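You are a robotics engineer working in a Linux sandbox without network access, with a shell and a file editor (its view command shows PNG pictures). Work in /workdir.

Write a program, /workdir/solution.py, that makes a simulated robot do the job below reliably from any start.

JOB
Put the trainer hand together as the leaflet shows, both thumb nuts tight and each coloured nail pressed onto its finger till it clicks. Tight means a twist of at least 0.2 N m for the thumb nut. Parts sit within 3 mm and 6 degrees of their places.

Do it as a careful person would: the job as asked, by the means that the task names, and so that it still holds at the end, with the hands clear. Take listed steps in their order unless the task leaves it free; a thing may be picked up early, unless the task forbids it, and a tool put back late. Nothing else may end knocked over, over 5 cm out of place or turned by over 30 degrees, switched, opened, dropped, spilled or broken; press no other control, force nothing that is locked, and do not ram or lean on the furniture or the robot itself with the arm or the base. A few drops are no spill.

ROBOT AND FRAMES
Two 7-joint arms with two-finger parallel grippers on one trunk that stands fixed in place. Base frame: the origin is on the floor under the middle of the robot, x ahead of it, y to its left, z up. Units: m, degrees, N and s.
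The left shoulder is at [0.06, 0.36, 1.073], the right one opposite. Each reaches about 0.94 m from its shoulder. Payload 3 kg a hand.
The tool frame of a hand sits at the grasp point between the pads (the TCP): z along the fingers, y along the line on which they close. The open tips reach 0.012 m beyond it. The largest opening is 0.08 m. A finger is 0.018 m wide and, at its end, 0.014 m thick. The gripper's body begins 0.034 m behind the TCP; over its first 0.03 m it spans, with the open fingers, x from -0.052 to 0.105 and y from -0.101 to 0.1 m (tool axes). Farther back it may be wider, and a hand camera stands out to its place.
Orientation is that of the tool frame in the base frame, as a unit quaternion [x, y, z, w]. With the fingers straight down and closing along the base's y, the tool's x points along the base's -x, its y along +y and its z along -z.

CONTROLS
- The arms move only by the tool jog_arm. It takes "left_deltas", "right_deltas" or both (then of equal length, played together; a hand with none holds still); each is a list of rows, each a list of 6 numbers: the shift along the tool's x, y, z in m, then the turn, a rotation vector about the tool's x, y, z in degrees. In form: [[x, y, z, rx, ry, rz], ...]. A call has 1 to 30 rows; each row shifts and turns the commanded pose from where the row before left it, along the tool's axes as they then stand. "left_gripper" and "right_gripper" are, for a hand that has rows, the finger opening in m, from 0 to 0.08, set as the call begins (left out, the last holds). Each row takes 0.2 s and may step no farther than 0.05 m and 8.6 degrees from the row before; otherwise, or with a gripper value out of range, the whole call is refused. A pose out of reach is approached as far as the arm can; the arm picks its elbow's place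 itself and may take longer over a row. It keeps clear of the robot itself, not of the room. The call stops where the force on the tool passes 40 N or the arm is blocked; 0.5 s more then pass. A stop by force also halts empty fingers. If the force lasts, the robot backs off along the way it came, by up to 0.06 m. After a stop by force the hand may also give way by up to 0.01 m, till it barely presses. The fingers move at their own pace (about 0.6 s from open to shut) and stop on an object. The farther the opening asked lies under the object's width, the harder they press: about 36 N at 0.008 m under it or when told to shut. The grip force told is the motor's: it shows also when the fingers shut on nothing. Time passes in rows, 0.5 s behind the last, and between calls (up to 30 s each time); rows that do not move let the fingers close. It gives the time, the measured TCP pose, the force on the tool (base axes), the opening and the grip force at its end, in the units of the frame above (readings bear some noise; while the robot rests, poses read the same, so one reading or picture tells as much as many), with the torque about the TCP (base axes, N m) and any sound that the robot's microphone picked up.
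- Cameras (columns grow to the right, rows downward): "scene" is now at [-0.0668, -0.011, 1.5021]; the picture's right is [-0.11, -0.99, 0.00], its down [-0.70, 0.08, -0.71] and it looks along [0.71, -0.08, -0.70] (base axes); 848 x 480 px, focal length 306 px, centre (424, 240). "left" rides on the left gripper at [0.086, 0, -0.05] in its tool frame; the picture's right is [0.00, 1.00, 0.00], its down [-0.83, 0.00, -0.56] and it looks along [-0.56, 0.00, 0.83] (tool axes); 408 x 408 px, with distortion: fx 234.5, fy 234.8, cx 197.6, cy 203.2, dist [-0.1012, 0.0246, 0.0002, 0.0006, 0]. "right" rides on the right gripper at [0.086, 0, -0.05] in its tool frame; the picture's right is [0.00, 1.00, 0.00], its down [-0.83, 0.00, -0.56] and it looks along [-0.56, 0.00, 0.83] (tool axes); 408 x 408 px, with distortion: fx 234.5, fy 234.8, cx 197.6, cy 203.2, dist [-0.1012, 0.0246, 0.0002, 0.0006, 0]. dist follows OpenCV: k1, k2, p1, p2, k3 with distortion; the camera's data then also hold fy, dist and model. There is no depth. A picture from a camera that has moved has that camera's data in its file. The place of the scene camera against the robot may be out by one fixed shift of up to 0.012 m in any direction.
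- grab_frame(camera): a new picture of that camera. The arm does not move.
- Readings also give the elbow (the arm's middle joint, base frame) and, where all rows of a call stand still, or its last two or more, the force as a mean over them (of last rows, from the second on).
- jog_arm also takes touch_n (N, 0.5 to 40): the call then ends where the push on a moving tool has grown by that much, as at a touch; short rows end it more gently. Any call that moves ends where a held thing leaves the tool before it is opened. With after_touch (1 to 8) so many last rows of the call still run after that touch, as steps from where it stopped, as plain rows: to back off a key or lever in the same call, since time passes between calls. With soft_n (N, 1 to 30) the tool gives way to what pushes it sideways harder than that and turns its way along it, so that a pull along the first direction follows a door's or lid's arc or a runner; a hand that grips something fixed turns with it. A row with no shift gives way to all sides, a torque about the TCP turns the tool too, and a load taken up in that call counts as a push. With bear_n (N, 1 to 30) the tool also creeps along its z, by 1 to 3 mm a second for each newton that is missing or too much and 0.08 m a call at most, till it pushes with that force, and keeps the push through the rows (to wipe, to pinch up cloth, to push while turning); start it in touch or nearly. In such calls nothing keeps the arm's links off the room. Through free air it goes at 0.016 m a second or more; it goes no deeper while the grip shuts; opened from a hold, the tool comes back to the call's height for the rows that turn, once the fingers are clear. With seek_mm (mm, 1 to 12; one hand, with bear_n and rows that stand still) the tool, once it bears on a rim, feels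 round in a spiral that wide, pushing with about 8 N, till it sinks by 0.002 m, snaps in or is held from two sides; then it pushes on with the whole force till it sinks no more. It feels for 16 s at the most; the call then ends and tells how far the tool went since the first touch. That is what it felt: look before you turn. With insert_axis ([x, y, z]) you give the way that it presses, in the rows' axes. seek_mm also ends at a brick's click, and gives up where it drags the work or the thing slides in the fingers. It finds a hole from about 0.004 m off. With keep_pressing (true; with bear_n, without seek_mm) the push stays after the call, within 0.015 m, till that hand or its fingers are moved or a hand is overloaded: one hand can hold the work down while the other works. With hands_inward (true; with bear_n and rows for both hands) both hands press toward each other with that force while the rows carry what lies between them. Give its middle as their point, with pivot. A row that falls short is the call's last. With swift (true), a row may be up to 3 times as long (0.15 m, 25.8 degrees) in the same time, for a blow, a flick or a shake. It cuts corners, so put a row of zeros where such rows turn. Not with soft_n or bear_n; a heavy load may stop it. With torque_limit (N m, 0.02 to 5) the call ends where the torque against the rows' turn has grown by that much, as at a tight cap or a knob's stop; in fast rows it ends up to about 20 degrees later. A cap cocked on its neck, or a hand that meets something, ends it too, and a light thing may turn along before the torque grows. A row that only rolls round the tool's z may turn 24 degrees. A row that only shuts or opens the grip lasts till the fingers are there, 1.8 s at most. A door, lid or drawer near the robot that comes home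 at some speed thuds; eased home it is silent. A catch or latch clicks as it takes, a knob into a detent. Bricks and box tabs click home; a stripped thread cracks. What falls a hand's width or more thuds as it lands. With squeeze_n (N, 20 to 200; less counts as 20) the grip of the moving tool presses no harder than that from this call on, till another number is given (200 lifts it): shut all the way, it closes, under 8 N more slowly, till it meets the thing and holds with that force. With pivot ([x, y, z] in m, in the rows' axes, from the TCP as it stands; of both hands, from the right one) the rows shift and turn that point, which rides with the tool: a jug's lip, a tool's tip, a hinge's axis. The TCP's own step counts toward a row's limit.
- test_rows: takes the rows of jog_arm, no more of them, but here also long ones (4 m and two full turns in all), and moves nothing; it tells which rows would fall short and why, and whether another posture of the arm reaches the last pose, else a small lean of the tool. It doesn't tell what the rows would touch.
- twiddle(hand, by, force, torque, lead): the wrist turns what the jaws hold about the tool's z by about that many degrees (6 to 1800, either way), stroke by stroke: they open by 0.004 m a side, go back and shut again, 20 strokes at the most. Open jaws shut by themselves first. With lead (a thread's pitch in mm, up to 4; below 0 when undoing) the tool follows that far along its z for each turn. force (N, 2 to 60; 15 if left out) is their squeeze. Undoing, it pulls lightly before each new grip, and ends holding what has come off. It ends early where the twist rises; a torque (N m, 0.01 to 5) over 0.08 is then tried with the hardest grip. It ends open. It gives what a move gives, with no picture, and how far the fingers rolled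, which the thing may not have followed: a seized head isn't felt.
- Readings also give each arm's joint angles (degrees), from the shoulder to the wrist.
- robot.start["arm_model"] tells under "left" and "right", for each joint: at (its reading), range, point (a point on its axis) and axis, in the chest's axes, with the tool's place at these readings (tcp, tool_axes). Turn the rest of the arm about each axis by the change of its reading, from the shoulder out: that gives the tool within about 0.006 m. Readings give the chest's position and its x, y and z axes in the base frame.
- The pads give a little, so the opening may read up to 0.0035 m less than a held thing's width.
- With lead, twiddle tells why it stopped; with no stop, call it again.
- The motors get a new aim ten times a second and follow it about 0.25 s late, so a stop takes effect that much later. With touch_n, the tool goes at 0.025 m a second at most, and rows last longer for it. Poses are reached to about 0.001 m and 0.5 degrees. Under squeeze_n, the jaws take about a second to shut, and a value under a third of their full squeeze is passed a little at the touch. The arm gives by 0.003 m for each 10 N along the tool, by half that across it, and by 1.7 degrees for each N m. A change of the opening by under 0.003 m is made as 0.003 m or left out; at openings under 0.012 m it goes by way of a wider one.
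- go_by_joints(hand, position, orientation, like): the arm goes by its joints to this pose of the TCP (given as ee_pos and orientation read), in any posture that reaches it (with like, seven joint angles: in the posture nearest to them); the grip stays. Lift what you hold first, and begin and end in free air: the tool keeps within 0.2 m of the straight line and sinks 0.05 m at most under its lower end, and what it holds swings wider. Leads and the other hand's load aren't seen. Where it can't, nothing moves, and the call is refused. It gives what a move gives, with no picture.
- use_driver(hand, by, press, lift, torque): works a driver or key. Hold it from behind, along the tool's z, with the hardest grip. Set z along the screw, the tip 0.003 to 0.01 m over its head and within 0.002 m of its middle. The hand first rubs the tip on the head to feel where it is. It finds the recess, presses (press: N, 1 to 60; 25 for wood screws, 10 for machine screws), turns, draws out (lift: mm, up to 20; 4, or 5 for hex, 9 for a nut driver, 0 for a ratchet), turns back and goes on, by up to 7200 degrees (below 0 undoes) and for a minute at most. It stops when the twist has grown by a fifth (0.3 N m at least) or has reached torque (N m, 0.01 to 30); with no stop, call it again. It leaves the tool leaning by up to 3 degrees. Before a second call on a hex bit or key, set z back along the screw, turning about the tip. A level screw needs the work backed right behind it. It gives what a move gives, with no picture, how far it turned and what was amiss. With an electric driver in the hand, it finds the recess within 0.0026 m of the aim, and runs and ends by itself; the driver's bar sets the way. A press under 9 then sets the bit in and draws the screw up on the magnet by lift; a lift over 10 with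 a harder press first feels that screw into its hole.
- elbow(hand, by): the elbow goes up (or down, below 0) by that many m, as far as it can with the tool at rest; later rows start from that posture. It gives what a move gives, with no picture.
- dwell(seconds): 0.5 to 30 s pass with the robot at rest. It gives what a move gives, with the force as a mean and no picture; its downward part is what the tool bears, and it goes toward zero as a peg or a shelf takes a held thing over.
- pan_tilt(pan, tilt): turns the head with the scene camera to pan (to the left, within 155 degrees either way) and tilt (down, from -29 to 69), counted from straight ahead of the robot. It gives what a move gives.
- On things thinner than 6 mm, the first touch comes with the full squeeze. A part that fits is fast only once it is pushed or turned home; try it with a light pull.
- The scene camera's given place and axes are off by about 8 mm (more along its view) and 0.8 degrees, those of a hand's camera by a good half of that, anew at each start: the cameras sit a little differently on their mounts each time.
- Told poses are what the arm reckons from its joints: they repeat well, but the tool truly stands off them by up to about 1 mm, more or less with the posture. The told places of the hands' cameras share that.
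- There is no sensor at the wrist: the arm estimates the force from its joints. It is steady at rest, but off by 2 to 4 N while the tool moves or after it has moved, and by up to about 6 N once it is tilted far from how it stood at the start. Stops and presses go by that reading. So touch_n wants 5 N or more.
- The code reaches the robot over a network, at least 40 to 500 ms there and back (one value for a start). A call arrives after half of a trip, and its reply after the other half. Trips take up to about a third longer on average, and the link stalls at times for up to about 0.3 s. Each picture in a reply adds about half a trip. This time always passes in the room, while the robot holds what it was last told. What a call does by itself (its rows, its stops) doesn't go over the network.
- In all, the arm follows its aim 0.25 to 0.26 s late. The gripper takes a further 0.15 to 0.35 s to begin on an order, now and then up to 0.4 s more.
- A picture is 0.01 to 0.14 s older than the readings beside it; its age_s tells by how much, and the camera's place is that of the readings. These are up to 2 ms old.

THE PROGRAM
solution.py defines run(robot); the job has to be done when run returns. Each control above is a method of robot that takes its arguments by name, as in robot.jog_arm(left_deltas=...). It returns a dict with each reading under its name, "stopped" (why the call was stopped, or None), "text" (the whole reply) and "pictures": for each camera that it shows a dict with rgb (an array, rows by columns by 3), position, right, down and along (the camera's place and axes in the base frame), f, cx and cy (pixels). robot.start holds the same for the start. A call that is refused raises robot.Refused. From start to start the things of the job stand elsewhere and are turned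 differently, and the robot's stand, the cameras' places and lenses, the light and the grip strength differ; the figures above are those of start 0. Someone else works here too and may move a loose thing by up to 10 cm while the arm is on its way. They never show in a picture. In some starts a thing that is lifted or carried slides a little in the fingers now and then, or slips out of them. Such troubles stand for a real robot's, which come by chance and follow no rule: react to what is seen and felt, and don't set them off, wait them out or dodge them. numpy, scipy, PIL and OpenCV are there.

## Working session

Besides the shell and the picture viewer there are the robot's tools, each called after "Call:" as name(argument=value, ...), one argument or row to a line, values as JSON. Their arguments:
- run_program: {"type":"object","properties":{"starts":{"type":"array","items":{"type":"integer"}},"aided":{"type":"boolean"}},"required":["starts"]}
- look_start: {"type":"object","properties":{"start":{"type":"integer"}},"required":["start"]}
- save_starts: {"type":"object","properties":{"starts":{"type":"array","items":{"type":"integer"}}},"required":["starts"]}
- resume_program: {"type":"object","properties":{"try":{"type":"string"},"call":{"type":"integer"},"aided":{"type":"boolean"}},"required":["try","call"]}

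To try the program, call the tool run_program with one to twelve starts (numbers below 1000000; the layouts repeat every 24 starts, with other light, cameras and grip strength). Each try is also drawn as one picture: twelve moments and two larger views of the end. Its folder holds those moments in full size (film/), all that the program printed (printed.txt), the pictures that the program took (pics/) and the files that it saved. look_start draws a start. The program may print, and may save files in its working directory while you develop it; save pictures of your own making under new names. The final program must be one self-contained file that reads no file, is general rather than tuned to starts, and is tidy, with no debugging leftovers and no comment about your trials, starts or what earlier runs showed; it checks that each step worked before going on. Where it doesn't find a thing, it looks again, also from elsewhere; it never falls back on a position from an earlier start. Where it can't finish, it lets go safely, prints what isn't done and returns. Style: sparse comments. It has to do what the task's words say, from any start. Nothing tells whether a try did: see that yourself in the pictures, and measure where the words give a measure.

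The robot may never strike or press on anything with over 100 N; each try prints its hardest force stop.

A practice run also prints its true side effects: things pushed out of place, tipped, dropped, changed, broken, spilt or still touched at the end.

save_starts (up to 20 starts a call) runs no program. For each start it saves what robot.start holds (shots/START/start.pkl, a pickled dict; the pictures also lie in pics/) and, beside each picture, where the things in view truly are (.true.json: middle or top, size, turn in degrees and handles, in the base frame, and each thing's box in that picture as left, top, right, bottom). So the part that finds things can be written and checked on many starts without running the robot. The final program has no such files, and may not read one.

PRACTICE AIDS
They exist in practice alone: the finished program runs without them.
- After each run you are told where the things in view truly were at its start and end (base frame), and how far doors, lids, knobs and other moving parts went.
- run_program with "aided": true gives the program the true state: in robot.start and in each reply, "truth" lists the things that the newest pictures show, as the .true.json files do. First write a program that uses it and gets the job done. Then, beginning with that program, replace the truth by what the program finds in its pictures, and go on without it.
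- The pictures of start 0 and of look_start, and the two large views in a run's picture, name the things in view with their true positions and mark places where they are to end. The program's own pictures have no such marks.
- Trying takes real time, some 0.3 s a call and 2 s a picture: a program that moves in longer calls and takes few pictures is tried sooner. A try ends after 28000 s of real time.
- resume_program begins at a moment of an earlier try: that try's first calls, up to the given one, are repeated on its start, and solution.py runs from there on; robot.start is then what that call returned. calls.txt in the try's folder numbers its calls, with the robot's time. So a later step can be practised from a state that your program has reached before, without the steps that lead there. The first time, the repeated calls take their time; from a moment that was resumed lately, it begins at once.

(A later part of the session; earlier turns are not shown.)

View /workdir/runs/020_start2/film.png

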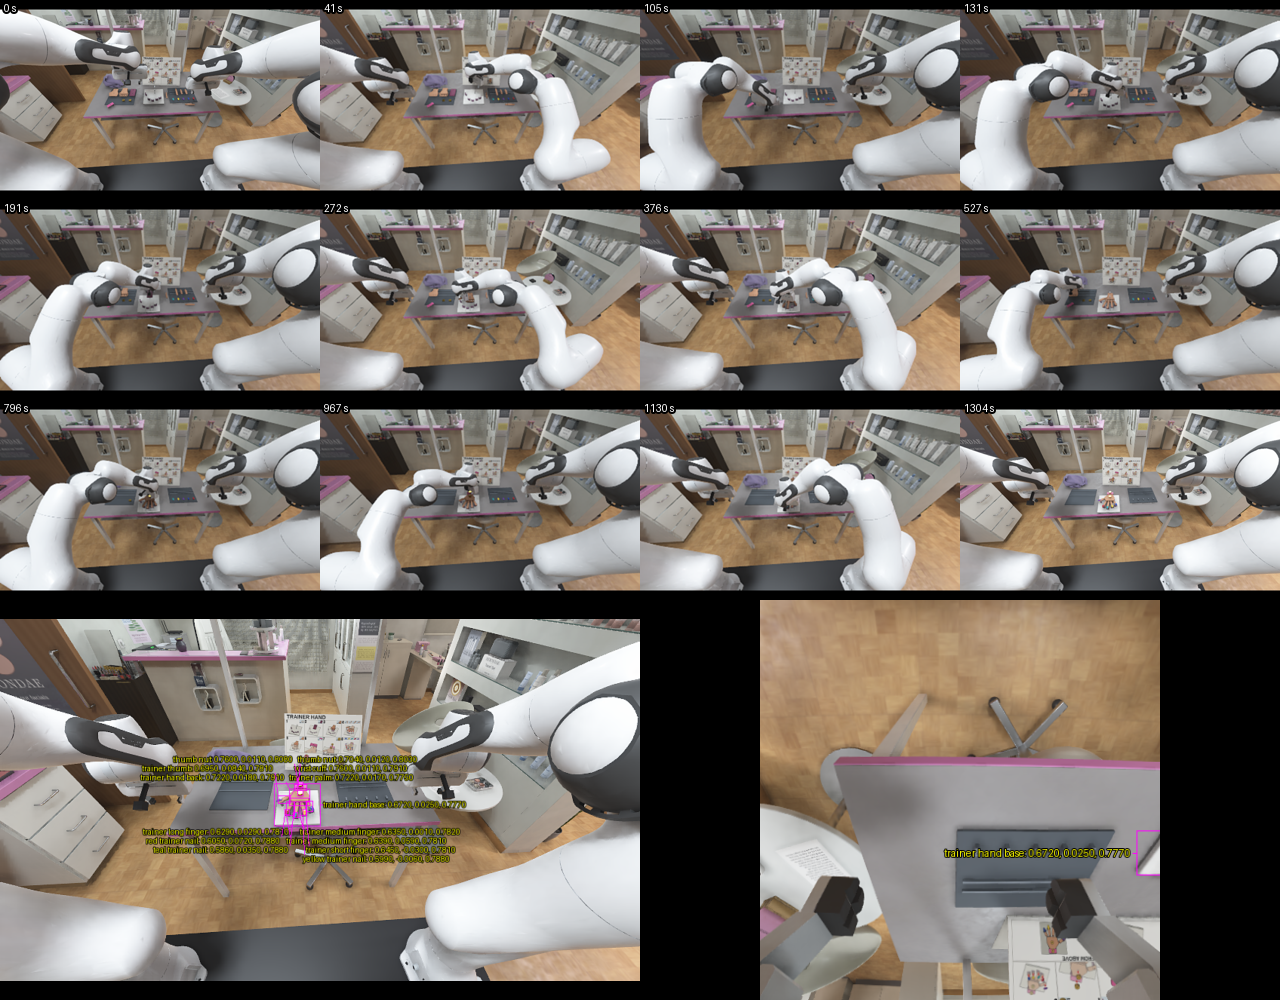

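```bash
cd /workdir && wc -l src/*.py dev/*.py && cat src/00_head.py src/10_shapes.py src/12_parts.py
```

```text
    81 src/00_head.py
    69 src/10_shapes.py
   102 src/12_parts.py
   302 src/20_vision.py
   109 src/30_search.py
   117 src/32_scene.py
   129 src/40_arm.py
   308 src/50_plan.py
   203 src/60_moves.py
   326 src/70_job.py
    35 dev/c1.py
    12 dev/e1.py
    20 dev/e10.py
    25 dev/e11.py
    37 dev/e2.py
    40 dev/e3.py
    20 dev/e4.py
    33 dev/e5.py
    18 dev/e6.py
    19 dev/e7.py
    18 dev/e8.py
    27 dev/e9.py
    60 dev/geo.py
     9 dev/hist.py
    80 dev/lib0.py
     6 dev/m1.py
    11 dev/m2.py
    20 dev/m3.py
    32 dev/m4.py
    16 dev/mont.py
    67 dev/off.py
     4 dev/only.py
    52 dev/rp.py
   103 dev/shapes_fit.py
     5 dev/sub.py
    16 dev/t1.py
    28 dev/t10.py
    18 dev/t11.py
    14 dev/t12.py
    11 dev/t13.py
    14 dev/t2.py
    25 dev/t3.py
    12 dev/t4.py
    11 dev/t5.py
    15 dev/t6.py
    14 dev/t7.py
    20 dev/t8.py
    22 dev/t9.py
   103 dev/trace.py
    47 dev/xlib.py
  2885 total
"""Assembles the trainer hand: cushion, palm, fingers, back, cuff, thumb nuts, nails."""
import functools
import itertools
from dataclasses import dataclass

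import cv2
import numpy as np
from scipy import ndimage
from scipy.optimize import linear_sum_assignment
from scipy.spatial import ConvexHull
from scipy.spatial.transform import Rotation

MM = 0.001
X, Y, Z = np.eye(3)
TABLE = 0.74  # the datum for heights; each arm feels how far off it its own readings are


# ---------------------------------------------------------------- poses

def pose(at=(0, 0, 0), rot=None):
    T = np.eye(4)
    T[:3, 3] = at
    if rot is not None:
        T[:3, :3] = rot
    return T


def turn(axis, degrees):
    return pose(rot=Rotation.from_rotvec(np.radians(degrees) * np.asarray(axis, float)).as_matrix())


def inv(T):
    return pose(-T[:3, :3].T @ T[:3, 3], T[:3, :3].T)


def put(T, points):
    return np.asarray(points) @ T[:3, :3].T + T[:3, 3]


def exp(d):
    return pose(d[:3], Rotation.from_rotvec(d[3:]).as_matrix())


def log(T):
    return np.r_[T[:3, 3], Rotation.from_matrix(T[:3, :3]).as_rotvec()]


def apart(A, B):
    """Distance in m and angle in degrees between two poses."""
    d = log(inv(A) @ B)
    return np.linalg.norm(d[:3]), np.degrees(np.linalg.norm(d[3:]))


def unit(v):
    return v / max(np.linalg.norm(v), 1e-12)


def heading(v):
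    return np.degrees(np.arctan2(v[..., 1], v[..., 0]))


def wrap(degrees):
    return (degrees + 180) % 360 - 180


def raised(T, dz):
    return pose((0, 0, dz)) @ T


def flat(x, y, z, yaw=0):
    """A level pose, given in mm and degrees."""
    return pose(np.array([x, y, z]) * MM) @ turn(Z, yaw)


def about(point, T):
    return pose(point) @ T @ pose(-np.asarray(point))


def sigmas(mm, degrees):
    return np.r_[np.ones(3) * np.asarray(mm) * MM, np.radians(np.ones(3) * np.asarray(degrees))]


# ---------------------------------------------------------------- shapes (unions of convex pieces, sizes in mm)

def circle(r, at=(0, 0), n=24):
    a = np.arange(n) * 2 * np.pi / n
    return np.c_[at[0] + r * np.cos(a), at[1] + r * np.sin(a)]


def oblong(x0, x1, y0, y1):
    return np.array([[x0, y0], [x1, y0], [x1, y1], [x0, y1]], float)


def prism(outline, z0, z1, corner=0.0, bevel=0.0):
    """A convex counter-clockwise outline, extruded, with rounded corners and bevelled edges."""
    outline = np.asarray(outline, float)
    rings = []
    steps = [(bevel, 0), (0.3 * bevel, 0.3 * bevel), (0, bevel)] if bevel else [(0, 0)]
    for inset, rise in steps:
        ring = outline
        if corner:
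            ring = []
            for a, b, c in zip(np.roll(outline, 1, 0), outline, np.roll(outline, -1, 0)):
                m, n = (unit(np.array([e[1], -e[0]])) for e in (b - a, c - b))
                centre = b - corner * (m + n) / (1 + m @ n)
                ring += [centre + (corner - inset) * unit(m + (n - m) * t) for t in np.linspace(0, 1, 5)]
        rings += [np.c_[ring, np.full(len(ring), z)] for z in (z0 + rise, z1 - rise)]
    return np.vstack(rings)


def box(x0, x1, y0, y1, z0, z1):
    return prism(oblong(x0, x1, y0, y1), z0, z1)


class Solid:
    """A convex piece, as corners and as half-spaces."""

    def __init__(self, corners):
        self.corners = np.asarray(corners) * MM
        planes = np.unique(ConvexHull(self.corners).equations.round(6), axis=0)
        self.normals, self.offsets = planes[:, :3], -planes[:, 3]
        self.centre = (self.corners.min(0) + self.corners.max(0)) / 2
        self.radius = np.linalg.norm(self.corners - self.centre, axis=1).max()

    def pierce(self, origins, directions, grown=0.0):
        """Where rays enter and leave; they miss where the first lies behind the second."""
        room = self.offsets + grown - origins @ self.normals.T
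        rate = np.atleast_2d(directions) @ self.normals.T
        rate = np.where(np.abs(rate) < 1e-9, 1e-9, rate)
        t = room / rate
        return np.where(rate < 0, t, -np.inf).max(1), np.where(rate > 0, t, np.inf).min(1)


class Shape:
    """pieces show the part's colour, extras don't.

    holes are (x, y, z, radius, facing), with a negative radius for the rim of a coloured face. pinches are
    (x, y, z, closing direction, width, cost). rests are the turns about x in which the part can lie.
    """

    def __init__(self, colour, pieces, holes=(), extras=(), pinches=(), rests=(0, 180), spins=(0,)):
        self.colour, self.pinches, self.rests, self.spins = colour, pinches, rests, spins
        self.pieces = [Solid(p) for p in pieces]
        self.extras = [Solid(p) for p in extras]
        self.solids = self.pieces + self.extras
        self.holes = [(np.array(h[:3]) * MM, h[3] * MM, h[4]) for h in holes]
        self.points = np.vstack([p.corners for p in self.pieces])
        self.corners = np.vstack([p.corners for p in self.solids])
        self.centre = (self.points.min(0) + self.points.max(0)) / 2
        self.radius = np.linalg.norm(self.corners - self.centre, axis=1).max()


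# ---------------------------------------------------------------- the kit
# Frames: base and plates at the front stud with y toward the wrist, fingers at the eye and nails at the socket
# with x toward the tip; z = 0 is the underside.

STUD_GAP = 56
STUD_TOPS = (69, 74)
CUSHION_Z, PALM_Z, FINGER_Z, BACK_Z, BACK_TOP = 14, 23.7, 33.8, 45, 55.5
PIN_TOP, PEG_FROM_TIP, BED_Z, CUFF_DEPTH, THREAD = 43.2, 14.2, 10.4, 16.35, 6.5

# The leaflet: pin, heading, length, half width and nail of each finger.
DIGITS = {'thumb': ((-45.6, 3.6), -151, 68, 10.3, 'purple'),
          'little finger': ((33, -32), -69, 66, 8.85, 'blue'),
          'middle finger': ((-11, -32), -97, 96, 8.85, 'teal'),
          'index finger': ((-33, -32), -111, 82, 8.85, 'red'),
          'ring finger': ((11, -32), -83, 82, 8.85, 'yellow')}
ANY_SIDE = (0, 90, 180, -90)


def rod(x, y, radius, z0, z1):
    return prism(circle(radius, (x, y), 12), z0, z1)


def base_shape():
    cradles = []
    for pin, angle, length, half, _ in DIGITS.values():
        T, w = pose((*pin, 0)) @ turn(Z, angle) @ pose((length - 18, 0, 0)), half + 3.45
        walls = [(-w, w, 33.2), (-w, 2.35 - w, 40), (w - 2.35, w, 40)]
        cradles += [put(T, box(-4.6, 4.6, y0, y1, CUSHION_Z, top)) for y0, y1, top in walls]
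    studs = [rod(0, y, 2.9, CUSHION_Z, top) for y, top in zip((0, STUD_GAP), STUD_TOPS)]
    return Shape('cradle', cradles, extras=[box(-112, 88, -142, 78, 0, CUSHION_Z)] + studs, rests=(0,))


def board_shape(rails, stands=()):
    extras = [box(-122, 122, y - 2.5, y + 2.5, 8, 15) for y in rails] + [box(x - 4, x + 4, -88, -70, 8, 20) for x in stands]
    return Shape('board', [box(-134, 134, -114.5, 114.5, 0, 8)], extras=extras, rests=(0,))


def plate(height, bevel):
    return [prism(oblong(-26.1, 26.1, 10, 74), 0, height, 7.8, bevel),
            prism([(-26.1, 38), (-54.3, 5), (-38, -39.7), (39.8, -39.7), (43, -2.2), (26.1, 38)], 0, height, 7.8, bevel)]


def stud_holes(height):
    return [(0, y, z, 3.45, facing) for y in (0, STUD_GAP) for z, facing in ((height, 1), (0, -1))]


def wrist_pinches(z):
    return [(0, y, z, X, 52.2, cost) for y, cost in ((47, 3), (52, 0), (57, 0), (62, 0.6), (68, 4))]


def palm_shape():
    block = [prism(oblong(-25.3, 25.3, 10, 73), 8, 21.2, 3, 1.5),
             prism([(-25.3, 36), (-31.4, 10), (-31.4, -19), (39.1, -19), (39.1, -5), (25.3, 36)], 8, 21.2, 3, 1.5)]
    pins = [rod(*d[0], 2.5, 10, 19.5) for d in DIGITS.values()]
    return Shape('skin', plate(10.2, 2.4) + block, stud_holes(21.2), pins, wrist_pinches(7.5))


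def finger_shape(length, half):
    bed = np.vstack([prism(oblong(20, length - 3.5, -half, half), 0, BED_Z, 4.5, 4.4),
                     prism(oblong(20, length, 3.6 - half, half - 3.6), 1.65, BED_Z, 2.6, 2.5)])
    pieces = [prism(circle(7.5), 0, 10.5), box(0, 16, -5.1, 5.1, 0, 10.5), bed,
              prism(oblong(11.9, length - 22.3, -half, half), 0, 13.7, 4.5, 4.4)]
    peg, middle = length - PEG_FROM_TIP, length / 2 - 2
    holes = [(0, 0, 10.5, 3.2, 1), (0, 0, 0, 3.2, -1), (peg, 0, 11.6, 2.1, 1)]
    pinches = [(x, 0, 7.5, Y, 2 * half, abs(x - middle) / 12) for x in middle + np.arange(-21, 29, 7) if 17 < x < length - 14]
    pinches += [(x, 0, 6.85, Z, 13.7, abs(x - middle) / 12) for x in middle + np.arange(-21, 22, 7) if 17 < x < length - 26]
    return Shape('skin', pieces, holes, [rod(peg, 0, 1.75, BED_Z, 12.8)], pinches, ANY_SIDE)


def cuff_shape():
    pieces = [box(-29.8, 29.8, -14, 14, 16.35, 20.75), box(-29.8, -27.3, -14, 14, 0, 20.75), box(27.3, 29.8, -14, 14, 0, 20.75)]
    pinches = [(0, 0, 12, X, 59.6, 0), (0, 0, 18.55, Y, 28, 3)]
    return Shape('pink', pieces, [(0, 0, 20.75, 3.6, 1), (0, 0, 16.35, 3.6, -1)], (), pinches, ANY_SIDE, (0, 180))


def nut_shape():
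    pinches = [(0, 0, 9, turn(Z, angle)[:3, 0], 25.2, 0) for angle in range(0, 180, 15)] + [(0, 0, 7, Z, 14, 1)]
    holes = [(0, 0, 13.5, 3, 1), (0, 0, 13.5, -12.7, 1), (0, 0, 0, 3, -1), (0, 0, 3.8, -12.7, -1)]
    return Shape('brass', [prism(circle(12.85, n=32), 3.8, 13.5)], holes, [rod(0, 0, 7, 0, 3.8)], pinches, (0, 90, 180), range(0, 360, 30))


def nail_shape(colour):
    side = np.c_[[-10.5, -9.5, -7, -3, 6, 11, 15, 18.7, 19.9], [2.7, 5.1, 6.9, 7.5, 7.6, 7.1, 6.0, 3.3, 1.0]]
    rim, middle = np.vstack([side * (1, -1), side[::-1]]), np.array([3.5, 0])
    layers = [np.c_[middle + (rim - middle) * k, np.full(len(rim), z)] for k, z in ((1, 0), (1, 2), (0.87, 3), (0.35, 5))]
    return Shape(colour, [np.vstack(layers)], [(0, 0, 0, 2.1, -1)], (), [(-8, 0, 1.3, Y, 15, 6), (2, 0, 1.3, Y, 15.2, 0), (12.5, 0, 1.3, Y, 15.2, 6)])


BASE = base_shape()
BOARDS = [board_shape((12.5, 83)), board_shape((12, 43.5), range(-100, 101, 50))]
CUSHION = Shape('plum', [prism(oblong(-28, 28, -36.3, 73.7), 0, 9.2, 5.7, 3.4)], stud_holes(9.2),
                pinches=[(0, y, 4.6, X, 56, abs(y - 24) / 20) for y in (-20, 0, 20, 24, 28, 32, 36, 56)])
CRADLE = Shape('cradle', [box(-4.6, 4.6, -12.3, 12.3, CUSHION_Z, 40)], pinches=[(0, 0, 25, X, 9.2, 0)])
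PROBE = Shape(None, [box(-12, 12, -18, 18, 0, 10)])
PALM = palm_shape()
BACK = Shape('skin', plate(10.05, 3.9), stud_holes(10.05), pinches=wrist_pinches(5))
CUFF = cuff_shape()
NUT = nut_shape()
FINGERS = {(length, half): finger_shape(length, half) for _, _, length, half, _ in DIGITS.values()}
NAILS = {d[4]: nail_shape(d[4]) for d in DIGITS.values()}
```

```bash
cd /workdir && cat src/32_scene.py src/40_arm.py src/50_plan.py
```

```text
class Part:
    """seat is where it belongs, in the frame of the base; entry how far above that it meets its stud or pin."""

    def __init__(self, name, shape, seat, entry):
        self.name, self.shape, self.seat, self.entry = name, shape, seat, entry * MM
        self.T = self.last = None
        self.mounted, self.tried = False, []

    def put_at(self, T):
        twin = Part(self.name, self.shape, self.seat, self.entry / MM)
        twin.T = T
        return twin

    @property
    def centre(self):
        return put(self.T, self.shape.centre)

    @property
    def family(self):
        return self.shape.colour, self.shape in FINGERS.values()


def kit():
    """The leaflet's steps in their order, each with its parts."""
    def on_studs(name, shape, z, stud=None):
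        top = STUD_TOPS[1 if stud is None else stud] - (CUFF_DEPTH if shape is CUFF else 0)
        return Part(name, shape, flat(0, STUD_GAP * (stud or 0), z), top - z)

    fingers, nails = [], []
    for name, (pin, angle, length, half, colour) in DIGITS.items():
        seat = flat(*pin, FINGER_Z, angle)
        fingers.append(Part(name, FINGERS[length, half], seat, PIN_TOP - FINGER_Z))
        nails.append(Part(colour + ' nail', NAILS[colour], seat @ flat(length - PEG_FROM_TIP, 0, BED_Z + 0.6), 2))
    return [[on_studs('cushion', CUSHION, CUSHION_Z)], [on_studs('palm', PALM, PALM_Z)], fingers,
            [on_studs('back', BACK, BACK_Z)], [on_studs('cuff', CUFF, BACK_TOP - CUFF_DEPTH, 1)],
            [on_studs('front nut', NUT, BACK_TOP, 0), on_studs('rear nut', NUT, BACK_TOP + 4.4, 1)], nails]


class Scene:
    """What is known of the table and the things on it."""

    def __init__(self):
        self.edge, self.base, self.boards = None, None, []
        self.steps = kit()
        self.parts = [part for step in self.steps for part in step]

    def assembly(self):
        return [(BASE, ALONE)] + [(part.shape, part.seat) for part in self.parts if part.mounted]

    def loose(self, *without):
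        return [(part.shape, part.T) for part in self.parts if part.T is not None and not part.mounted and part not in without]

    def things(self, *without):
        built = [] if self.base is None else [(shape, self.base @ seat) for shape, seat in self.assembly()]
        return built + self.boards + self.loose(*without)

    def around(self, point, shape, *without):
        return [(s, T) for s, T in self.things(*without) if s.colour != 'board'
                and np.linalg.norm(put(T, s.centre) - point) < s.radius + shape.radius + 0.02]

    def top(self):
        return XS[:, None] > (np.polyval(self.edge, YS) - 0.01 if self.edge is not None else 0.55 + 0 * YS)

    def find_base(self, views):
        members = self.assembly()
        fits = [Fit(members, T, views, sigmas((20, 20, 8), (1, 1, 10)), (14, 10, 7, 5, 3, 2))
                for T in hunt(members, views, [TABLE], [], 4, self.top(), margin=6)]
        best = max(fits, key=lambda fit: fit.score, default=None)
        if best is None or best.score < 0.42:
            return False
        self.base = pose((*best.T[:2, 3], TABLE)) @ turn(Z, heading(best.T[:3, 0]))
        return True

    def find_boards(self, views):
        self.boards = []
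        for shape, side in zip(BOARDS, (1, -1)):
            where = self.top() & (side * (YS - self.base[1, 3]) > 0.15)
            for T in hunt([(shape, ALONE)], views, [TABLE], [], 1, where, range(-120, -55, 4), 8):
                near = nearest_views(views, T[:3, 3], 4)
                fit = Fit([(shape, ALONE)], T, near, sigmas((20, 20, 0.1), (0.01, 0.01, 10)), (14, 9, 5, 3, 2), self.things())
                self.boards.append((shape, fit.T))

    def weigh(self, part, T, centre, views, *without):
        near = nearest_views(views, centre)
        if near:
            fit = examine(part.shape, centre, heading(T[:3, 0]), near, self.around(centre, part.shape, *without), (9, 6, 4, 2.5, 1.8))
            if fit.score > 0.3 and fit.area > 60 and TABLE - 0.004 < put(fit.T, part.shape.centre)[2] < TABLE + 0.1:
                return fit
        return None

    def find_parts(self, views, wanted):
        """Looks for these parts all over the table, large ones first."""
        for part in wanted:
            part.T = None
        for part in sorted(wanted, key=lambda part: -part.shape.radius):
            yaws = [0] if part.shape is NUT else range(0, 360 if part.shape in (PALM, BACK) else 180, 12)
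            heights = TABLE + np.array([0.002, 0.018, 0.042])
            sites = hunt([(part.shape, ALONE)], views, heights, self.things(), 3, self.top(), yaws)
            fits = [self.weigh(part, T, put(T, part.shape.centre), views) for T in sites]
            best = max(filter(None, fits), key=lambda fit: fit.merit, default=None)
            if best:
                part.T = best.T
        for family in {part.family for part in wanted}:
            self.tell_apart([part for part in wanted if part.family == family], views)

    def tell_apart(self, parts, views):
        found = [part for part in parts if part.T is not None]
        if len({part.shape for part in parts}) < 2 or not found:
            return
        fits = [[self.weigh(part, site.T, site.centre, views, site) for site in found] for part in parts]
        for part in parts:
            part.T = None
        for i, j in zip(*linear_sum_assignment([[-fit.merit if fit else 0 for fit in row] for row in fits])):
            if fits[i][j]:
                parts[i].T = fits[i][j].T

# ---------------------------------------------------------------- arms

DOWN = pose(rot=np.diag([-1.0, 1, -1]))
STILL = [0.0] * 6


class Trouble(Exception):
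    """A step went wrong in a way that a new look and a new try may mend."""


class Lost(Exception):
    """A part can't be found or can't be taken."""


def tilt_of(T):
    """The rotation vector that leans a downward tool into T's direction."""
    z = T[..., :3, 2]
    axis = np.cross(-Z, z)
    size = np.linalg.norm(axis, axis=-1, keepdims=True)
    return axis / np.maximum(size, 1e-12) * np.arctan2(size, -z[..., 2:])


class Arm:
    """at is the measured pose of the tool, aim the commanded one."""

    def __init__(self, robot, side):
        self.robot, self.side = robot, side
        self.sign = 1 if side == 'left' else -1
        chest = pose(robot.start['chest position'], np.transpose(robot.start['chest axes']))
        self.shoulder = put(chest, robot.start['arm_model'][side]['point'][0])
        self.home = flat(500, 450 * self.sign, 980) @ DOWN
        self.eye = Eye(inv(self.told(robot.start)) @ camera_pose(robot.start['pictures'][side]))
        self.read(robot.start)
        self.aim, self.settled, self.load = self.at, 2, None

    def told(self, reply):
        return pose(reply[self.side + '_ee_pos'], Rotation.from_quat(reply[self.side + '_orientation']).as_matrix())

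    def read(self, reply):
        self.at = self.eye.datum @ self.told(reply)
        self.gap, self.force = reply[self.side + '_finger_gap'], np.array(reply[self.side + '_force'])
        self.reply = reply

    def call(self, name, **arguments):
        self.read(getattr(self.robot, name)(**arguments))
        return self.reply['stopped']

    def resync(self):
        self.aim, self.settled = self.at, 0

    def stance(self, T):
        """How far the arm stretches, the tool's yaw, and how far that is from the middle of the wrist's range."""
        z = T[..., :3, 2]
        wrist = T[..., :3, 3] - 0.207 * z - self.shoulder
        along = (wrist * z).sum(-1)
        stretch = np.hypot(along, np.linalg.norm(wrist - along[..., None] * z, axis=-1) - 0.088)
        middle = heading(wrist) - 45 * self.sign
        x = T[..., :3, 0]
        upright = x + (z - Z) * (x[..., 2:] / np.maximum(1 - z[..., 2:], 1e-6))
        twist = wrap(heading(-upright) - middle)
        return stretch, middle + twist, np.abs(twist)

    def reaches(self, T, spare=0.0):
        stretch, _, twist = self.stance(T)
        return (stretch < 0.706 - spare) & (twist < 150)

    def between(self, A, B, step, degrees=8.0):
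        """Poses from A to B that turn the wrist the way round that its range allows."""
        a, b = (np.r_[T[:3, 3], tilt_of(T), self.stance(T)[1]] for T in (A, B))
        angle = np.hypot(b[6] - a[6], np.degrees(np.linalg.norm(b[3:6] - a[3:6])))
        angle *= 1 + 0.4 * max(np.linalg.norm(a[3:6]), np.linalg.norm(b[3:6]))
        count = max(1, int(np.ceil(max(np.linalg.norm(b[:3] - a[:3]) / step, angle / degrees))))
        return [exp(s[:6]) @ turn(Z, s[6]) @ DOWN for s in np.linspace(a, b, count + 1)[1:]]

    def rows(self, goals, step):
        rows, T = [], self.aim
        for goal in goals:
            if rows:
                rows.append(STILL)
            for P in self.between(T, goal, step):
                d = log(inv(T) @ P)
                rows.append([float(v) for v in np.r_[d[:3], np.degrees(d[3:])]])
                T = P
        return rows

    def jog(self, rows, opening=None, **options):
        if opening is not None:
            options[self.side + '_gripper'] = float(np.clip(opening, 0, 0.08))
        stopped = self.call('jog_arm', **{self.side + '_deltas': rows}, **options)
        for row in rows:
            self.aim = self.aim @ exp(np.r_[row[:3], np.radians(row[3:])])
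        if stopped or 'bear_n' in options:
            self.resync()
        if self.load and (self.gap < self.load.width - 0.005 or 'left the tool' in (stopped or '')):
            self.load = None
            raise Trouble('the part slipped out of the grip')
        return stopped

    def go(self, *goals, step=0.045, opening=None, **options):
        """Moves through the goals; tells why it was stopped, if it was."""
        rows = self.rows(goals, step)
        for first in range(0, len(rows), 30):
            stopped = self.jog(rows[first:first + 30], opening, **options)
            if stopped:
                return stopped
        return None

    def fly(self, *goals, **options):
        """A move that ends in free air, where the measured pose also tells where the commanded one is."""
        stopped = self.go(*goals, **options)
        distance, angle = apart(self.aim, self.at)
        if stopped or distance > 0.006 or angle > 4:
            self.resync()
            raise Trouble(f'the {self.side} arm did not get there: {stopped or "it fell short"}')
        self.settled += 1
        self.aim = self.aim @ exp(log(inv(self.aim) @ self.at) / min(self.settled, 8))

    def set_jaws(self, opening):
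        return self.jog([STILL], opening)

    def look(self):
        return View(self.eye, self.robot.grab_frame(camera=self.side)['pictures'][self.side], self.gap)

    def facing(self, rotation, target, distance, sideways=0.0):
        """The tool pose of this rotation whose camera sees the target from that distance, clear of the jaws."""
        lens = self.eye.on_tool @ self.eye.mount
        ray = unit(np.array([np.tan(np.radians(sideways)), -0.1, 1]))
        return pose(target - rotation[:3, :3] @ put(lens, distance * ray), rotation[:3, :3])


# ---------------------------------------------------------------- room for the gripper

REAR = 0.925
MOST_TILT = 46


def lattice(x0, x1, y0, y1, z0, z1, step):
    """Points all over the faces of a box."""
    axes = [np.linspace(a, b, int(np.ceil((b - a) / step)) + 1) for a, b in ((x0, x1), (y0, y1), (z0, z1))]
    points = np.stack(np.meshgrid(*axes), -1).reshape(-1, 3)
    return points[((points == (x0, y0, z0)) | (points == (x1, y1, z1))).any(1)] * MM


def both_jaws(points):
    return np.vstack([points, points * (1, -1, 1)]), np.repeat([0.5, -0.5], len(points))


TIPS = both_jaws(np.vstack([lattice(-9, 9, 0, 14, 12.4, 12.4, 3), lattice(-9, 9, 0, 14.5, -5, 8, 4.6)]))
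KNUCKLES = both_jaws(np.vstack([lattice(-10, 10, 11, 18 + k, -10 - 1.4 * k, -10 - 1.4 * k, 7) for k in (0, 4, 8)]))
BODY = np.vstack([lattice(-21, 21, -101, 101, -34, -34, 8), lattice(-32, 32, -101, 101, -90, -44, 12),
                  lattice(-52, -30, -20, 20, -82, -43, 11), lattice(72, 110, -16, 16, -85, -47, 10),
                  lattice(-55, 75, -55, 55, -260, -100, 45)])


@functools.lru_cache(maxsize=200)
def top_view(shape, placed):
    """The first cell of a placed shape and the heights of its top from there on."""
    T = np.frombuffer(placed).reshape(4, 4)
    cells = (put(T, shape.corners)[:, :2] - Relief.ORIGIN) / MM
    first = np.floor(cells.min(0)).astype(int)
    heights = np.zeros(np.ceil(cells.max(0)).astype(int) - first + 1, np.float32)
    for solid in shape.solids:
        cells = (put(T, solid.corners)[:, :2] - Relief.ORIGIN) / MM - first
        window = tuple(slice(int(a), int(b) + 1) for a, b in zip(cells.min(0), cells.max(0)))
        xy = (np.mgrid[window].reshape(2, -1).T + first) * MM + Relief.ORIGIN
        enter, leave = solid.pierce(put(inv(T), np.c_[xy, np.full(len(xy), 2.0)]), -T[2, :3])
        heights[window] = np.maximum(heights[window], np.where(enter < leave, 2.0 - enter, 0).reshape(heights[window].shape))
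    return first, heights


class Relief:
    """Heights on a millimetre grid. The back of the table, behind the kit, counts as taken."""

    ORIGIN, SIZE = np.array([0.35, -0.8]), (800, 1600)

    def __init__(self, things):
        x, y = (start + np.arange(n) * MM for start, n in zip(self.ORIGIN, self.SIZE))
        H = np.full(self.SIZE, TABLE, np.float32)
        for shape, T in things:
            (i, j), heights = top_view(shape, T.tobytes())
            window = H[max(i, 0):i + len(heights), max(j, 0):j + heights.shape[1]]
            if window.shape == heights.shape:
                np.maximum(window, heights, out=window)
        last = ndimage.maximum_filter1d(np.where(H > TABLE + MM, x[:, None], 0).max(0), 121)
        wedge = TABLE + np.minimum(1.6 * (x[:, None] - np.maximum(REAR, last + 0.02)), 0.33)
        H = np.maximum(H, wedge.astype(np.float32))
        self.layers = {m: cv2.dilate(H, cv2.getStructuringElement(cv2.MORPH_ELLIPSE, (2 * m + 1,) * 2)) for m in (1, 3, 6)}
        self.layers[0] = H

    def under(self, points, margin=0):
        cells = np.clip(np.rint((points[..., :2] - self.ORIGIN) / MM).astype(np.int32), 0, np.array(self.SIZE) - 1)
        return self.layers[margin][cells[..., 0], cells[..., 1]]

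    def room(self, poses, points, margin, sides=0, gaps=0):
        """How far each pose could sink before one of these points touches."""
        least = np.empty(len(poses))
        gaps = np.broadcast_to(gaps, len(poses))
        for k in range(0, len(poses), 500):
            T = poses[k:k + 500]
            spread = (gaps[k:k + 500, None] * sides)[..., None] * T[:, None, :3, 1]
            world = points @ T[:, :3, :3].transpose(0, 2, 1) + T[:, None, :3, 3] + spread
            least[k:k + 500] = (world[..., 2] - self.under(world, margin)).min(1)
        return least

    def jaw_room(self, poses, gaps, margin=1):
        return np.minimum(self.room(poses, TIPS[0], margin, TIPS[1], gaps),
                          self.room(poses, KNUCKLES[0], max(margin, 3), KNUCKLES[1], gaps) - MM)

    def tool_room(self, poses, gaps, margin=1):
        return np.minimum(self.jaw_room(poses, gaps, margin), self.room(poses, BODY, 6) - 2 * MM)

    def jaw_play(self, poses, widths, plays):
        """The widest play that the jaws have around a part, the room under the tool, and a cost for both."""
        room = self.jaw_room(poses, widths + plays[0] * MM)
        free = np.flatnonzero(room > 0.3 * MM)
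        room[free] = np.minimum(room[free], self.room(poses[free], BODY, 6) - 2 * MM)
        play, free = np.full(len(poses), float(plays[0])), np.flatnonzero(room > 0.3 * MM)
        cost = np.where(room > 0.3 * MM, 0.9 * np.maximum(2.5 - room / MM, 0) + 1.2 * len(plays), np.inf)
        for wider, margin in [(p, 1) for p in plays[1:]] + [(plays[-1], 3)]:
            free = free[self.jaw_room(poses[free], widths[free] + wider * MM, margin) > np.minimum(room[free], 2 * MM) - 0.2 * MM]
            play[free] = wider
            cost[free] -= 1.2
        return play * MM, room, cost


# ---------------------------------------------------------------- grips

SINKS = {12: 3, 11.5: 2.2, 11: 1.5, 10: 0.8, 8.5: 0.3, 7: 0, 5: 0}


@functools.lru_cache(maxsize=None)
def grips(shape):
    """Every way to pinch a shape: the tool's poses in its frame, the widths, the costs, the rolls."""
    pitches = np.array([turn(Y, pitch) for pitch in np.arange(0, 360, 7.5)])[:, None]
    poses, rows = [], []
    for (*point, closing, width, cost), sign, roll in itertools.product(shape.pinches, (1, -1), (0, 8, -8, 16, -16)):
        ahead, skew = X if closing is Z else -Z, abs(np.sin(np.radians(roll))) * width / 2
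        frame = pose(np.array(point) * MM, np.c_[np.cross(sign * closing, ahead), sign * closing, ahead])
        sinks = np.array([turn(X, roll) @ pose((0, 0, (skew - sink) * MM)) for sink in SINKS])
        poses.append((frame @ pitches @ sinks).reshape(-1, 4, 4))
        rows += [((width + 0.05 * abs(roll)) * MM, cost + 0.35 * abs(roll) + c, roll) for c in SINKS.values()] * len(pitches)
    return (np.vstack(poses), *np.array(rows).T)


def lean(T):
    return np.degrees(np.arccos(np.clip(-T[..., 2, 2], -1, 1)))


def strain(arm, T, per_degree=0.05):
    """A cost for leaning the tool, twisting the wrist and stretching the arm."""
    stretch, _, twist = arm.stance(T)
    cost = per_degree * lean(T) + np.maximum(lean(T) - 25, 0) / 6 + np.maximum(stretch - 0.69, 0) / 0.008
    cost += twist / 150 + np.maximum(twist - 120, 0) / 15
    return np.where(arm.reaches(T, 0.002) & (lean(T) < MOST_TILT), cost, np.inf)


@dataclass
class Hold:
    """A grip on a part. G is the tool's pose in the part's frame, start its pose in the room as the jaws shut."""
    arm: Arm
    part: Part
    G: np.ndarray
    width: float
    cost: float
    square: bool = True
    start: np.ndarray = None
    opening: float = 0.0
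    room: float = 0.0


@dataclass
class Release:
    """Where a held part is let go, and how much wider than it the jaws open."""
    goal: np.ndarray
    play: float
    cost: float


def holds(arm, part, relief, skew=0):
    """The ways in which an arm can take a part from where it lies, best first. Skewed jaws turn it as they shut."""
    G, widths, costs, rolls = grips(part.shape)
    T = part.T @ G
    pivots = T[:, :3, 3] + 0.008 * T[:, :3, 2]
    T = turn(Z, skew) @ T
    T[:, :3, 3] += pivots - put(turn(Z, skew), pivots)
    costs = costs + strain(arm, T) + abs(skew) / 5
    G, T, widths, costs, rolls = (column[np.isfinite(costs)] for column in (G, T, widths, costs, rolls))
    for tried in part.tried:
        costs += 2.5 * (np.abs(G - tried)[:, :3, :3].max((1, 2)) < 0.1) * (np.abs(G - tried)[:, :3, 3].max(1) < 0.004)
    spans = (widths + 0.022 * abs(np.sin(np.radians(skew)))) / np.cos(np.radians(skew))
    play, room, tight = relief.jaw_play(T, spans, (4, 7, 12))
    low, high = part.shape.corners.min(0) - 0.005, part.shape.corners.max(0) + 0.005
    found = []
    for i in np.argsort(costs + tight)[:min(900, np.isfinite(tight).sum())]:
        body = put(G[i], BODY)
        if not ((body > low) & (body < high)).all(1).any():
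            square = not skew and (not rolls[i] or part.shape in NAILS.values())
            found.append(Hold(arm, part, G[i], widths[i], costs[i] + tight[i], square, T[i], spans[i] + play[i], room[i]))
    return found


def ways_in(part):
    """Poses, in the frame of its seat, from which a part drops into place, with costs."""
    if part.shape in FINGERS.values():
        return [(flat(0, 0, lift) @ turn(Y, -tip_up), cost) for lift, tip_up, cost in ((2, 3, 0), (3.5, 8, 1), (5, 12, 4))]
    if part.shape in NAILS.values():
        return [(ALONE, 0)]
    lifts = [THREAD] if part.shape is NUT else [0.5, 4, 8, 12, 16, 20]
    return [(flat(0, 0, lift, spin), 0.4 * (lift - lifts[0])) for spin in part.shape.spins for lift in lifts]


def best_release(options, base, relief):
    """Of several holds on one part, the one that best puts it in its place, and how."""
    options = [hold for hold in options if hold.square]
    if not options:
        return None
    arm, part = options[0].arm, options[0].part
    ways, costs = (np.array(column) for column in zip(*ways_in(part)))
    T = base @ part.seat @ ways @ np.array([hold.G for hold in options])[:, None]
    upright = part.shape is NUT or part.shape in NAILS.values()
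    total = np.array([hold.cost for hold in options])[:, None] + costs + strain(arm, T, 0.3 if upright else 0.05)
    if part.shape in NAILS.values():
        total[lean(T) > 17] = np.inf
    able, play = np.isfinite(total), np.zeros(total.shape)
    widths = np.array([hold.width for hold in options])[np.nonzero(able)[0]]
    play[able], _, tight = relief.jaw_play(T[able], widths, (3, 6))
    total[able] += tight
    i, k = np.unravel_index(total.argmin(), total.shape)
    return (options[i], Release(part.seat @ ways[k], play[i, k], total[i, k])) if np.isfinite(total[i, k]) else None


# ---------------------------------------------------------------- putting a part down for a new grip

def flat_places(scene, relief, shape):
    """Level poses of a part on free, flat ground."""
    low, high = shape.corners.min(0) / MM - 8, shape.corners.max(0) / MM + 8
    feet = lattice(low[0], high[0], low[1], high[1], 0, 0, 9) - shape.centre * (1, 1, 0)
    places = np.array([turn(Z, yaw) for yaw in range(0, 360, 30)])[:, None].repeat(15 * 41, 1)
    places[..., :2, 3] = np.stack(np.meshgrid(np.linspace(0.57, 0.85, 15), np.linspace(-0.5, 0.5, 41)), -1).reshape(-1, 2)
    places = places.reshape(-1, 4, 4)
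    world = feet @ places[:, :3, :3].transpose(0, 2, 1) + places[:, None, :3, 3]
    places[:, 2, 3] = relief.under(world).min(1)
    even = (relief.under(world, 6).max(1) < places[:, 2, 3] + MM) & (places[:, 2, 3] < TABLE + 0.016)
    inside = (world[..., 0] > np.polyval(scene.edge, world[..., 1]) + 0.012).all(1)
    return places[even & inside] @ pose(-shape.centre * (1, 1, 0))


def rights_itself(shape):
    """The tilt, in degrees, from which a part still falls upright."""
    return 70 if shape in FINGERS.values() else 62 if shape is NUT or shape in NAILS.values() else 40


def needs_turning(hold):
    return lean(hold.G) - 35 > rights_itself(hold.part.shape)


def put_downs(hold, places, relief, near):
    """Ways to leave a held part so that it lies or falls upright, best first, each with the place it ends in."""
    shape, found = hold.part.shape, []
    axis, angle, limit = unit(tilt_of(hold.G)), lean(hold.G), rights_itself(shape)
    for most in (35, 29, 23, 12, 0):
        left = max(angle - most, 0)
        if left > limit or (found and left == 0):
            continue
        tipped = about(shape.centre, turn(axis, -left))
        goals = places @ raised(tipped, MM - put(tipped, shape.corners)[:, 2].min())
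        cost = strain(hold.arm, goals @ hold.G) + np.linalg.norm(goals[:, :2, 3] - near[:2], axis=1) / 0.08 + 0.12 * left
        order = np.argsort(cost)[:min(500, np.isfinite(cost).sum())]
        play = 0.012 if left > 40 else 0.006
        drop = np.maximum(2 - relief.tool_room(goals[order] @ hold.G, hold.width + play, 3) / MM, 0)
        found += [(Release(raised(goals[k], d * MM), play, hold.cost + cost[k] + 0.5 * d), places[k]) for k, d in zip(order, drop) if d < 10]
    return sorted(found, key=lambda way: way[0].cost)


def clash(hold, G, width):
    """Whether jaws at G would run into those of a hold."""
    tips = put(inv(hold.G) @ G, TIPS[0] + np.outer(TIPS[1], Y) * (width + 0.004))
    x, y, z = np.abs(tips[:, 0]), np.abs(tips[:, 1]) - hold.width / 2, tips[:, 2]
    return ((x < 0.0108) & (y > -0.002) & (y < 0.02) & (z < 0.0145)).any()


def counter_hold(hold, taker):
    """The best grip from the part's top with which the other arm can take it over, face to face."""
    G, widths, costs, rolls = grips(hold.part.shape)
    _, _, twist = taker.stance(giving_pose(hold.arm) @ inv(hold.G) @ G)
    able = (G[:, :3, 2] @ hold.G[:3, 2] < -0.95) & (lean(G) < 16) & (twist < 140) & (rolls == 0)
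    costs = np.where(able, costs + twist / 60 + 0.1 * lean(G), np.inf)
    for i in np.argsort(costs)[:min(400, able.sum())]:
        if not clash(hold, G[i], widths[i]):
            return Hold(taker, hold.part, G[i], widths[i], costs[i])
    return None


def giving_pose(arm):
    return flat(655, 7 * arm.sign, 950) @ turn(X, -90 * arm.sign) @ DOWN


# ---------------------------------------------------------------- where the base has to stand

def base_shift(scene, arms):
    """How to slide the base so that the upright tool reaches its studs and finger tips."""
    shifts = np.stack(np.meshgrid(np.arange(-0.15, 0.03, 0.005), np.arange(-0.1, 0.101, 0.005), [0]), -1).reshape(-1, 3)
    shifts = np.vstack([np.zeros(3), shifts])
    cost = np.linalg.norm(shifts, axis=1) / 0.04 + 1.5 * shifts.any(1)
    for part in scene.parts:
        T = np.tile(DOWN, (len(shifts), 1, 1))
        T[:, :3, 3] = put(scene.base @ part.seat, part.shape.centre + 0.011 * Z) + shifts
        leans = [np.maximum(arm.stance(T)[0] - 0.696, 0) / 0.0036 for arm in arms]
        bringer = leans[int(part.T is not None and part.centre[1] < 0)]
        if part.shape is NUT:
            cost += 2.5 * np.min(leans, 0) + 0.1 * bringer
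        else:
            cost += np.minimum((0.4 if part.shape in NAILS.values() else 0.06) * bringer, 5)
        if part.shape in (CUSHION, PALM, BACK):
            cost += 2 * np.maximum(bringer - 14, 0)
    corners = put(scene.base, BASE.extras[0].corners)
    fixed, loose = (Relief(things).layers[0] > TABLE + MM for things in (scene.boards, scene.loose()))
    distance = ndimage.distance_transform_edt(~loose)

    def swept(margin, *moves):
        ring = (np.vstack([corners + move for move in moves])[:, 1::-1] - Relief.ORIGIN[::-1]) / MM
        mask = cv2.fillConvexPoly(np.zeros(Relief.SIZE, np.uint8), cv2.convexHull(np.rint(ring).astype(np.int32)), 1)
        return cv2.dilate(mask, np.ones((2 * margin + 1,) * 2, np.uint8)) > 0

    new, best = ~swept(4, 0), (np.inf, np.zeros(3))
    for k in np.argsort(cost):
        moved = corners + shifts[k]
        if cost[k] >= best[0]:
            break
        if k and (moved[:, 0] < np.polyval(scene.edge, moved[:, 1]) + 0.003).any():
            continue
        way = swept(3, 0, shifts[k]) & new
        if not (way & fixed).any():
            crowding = max(24 - distance[swept(0, shifts[k])].min(), 0) / 4
            best = min(best, (cost[k] + crowding + 0.02 * (way & loose).sum(), shifts[k]), key=lambda pair: pair[0])
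    return best[1]
```

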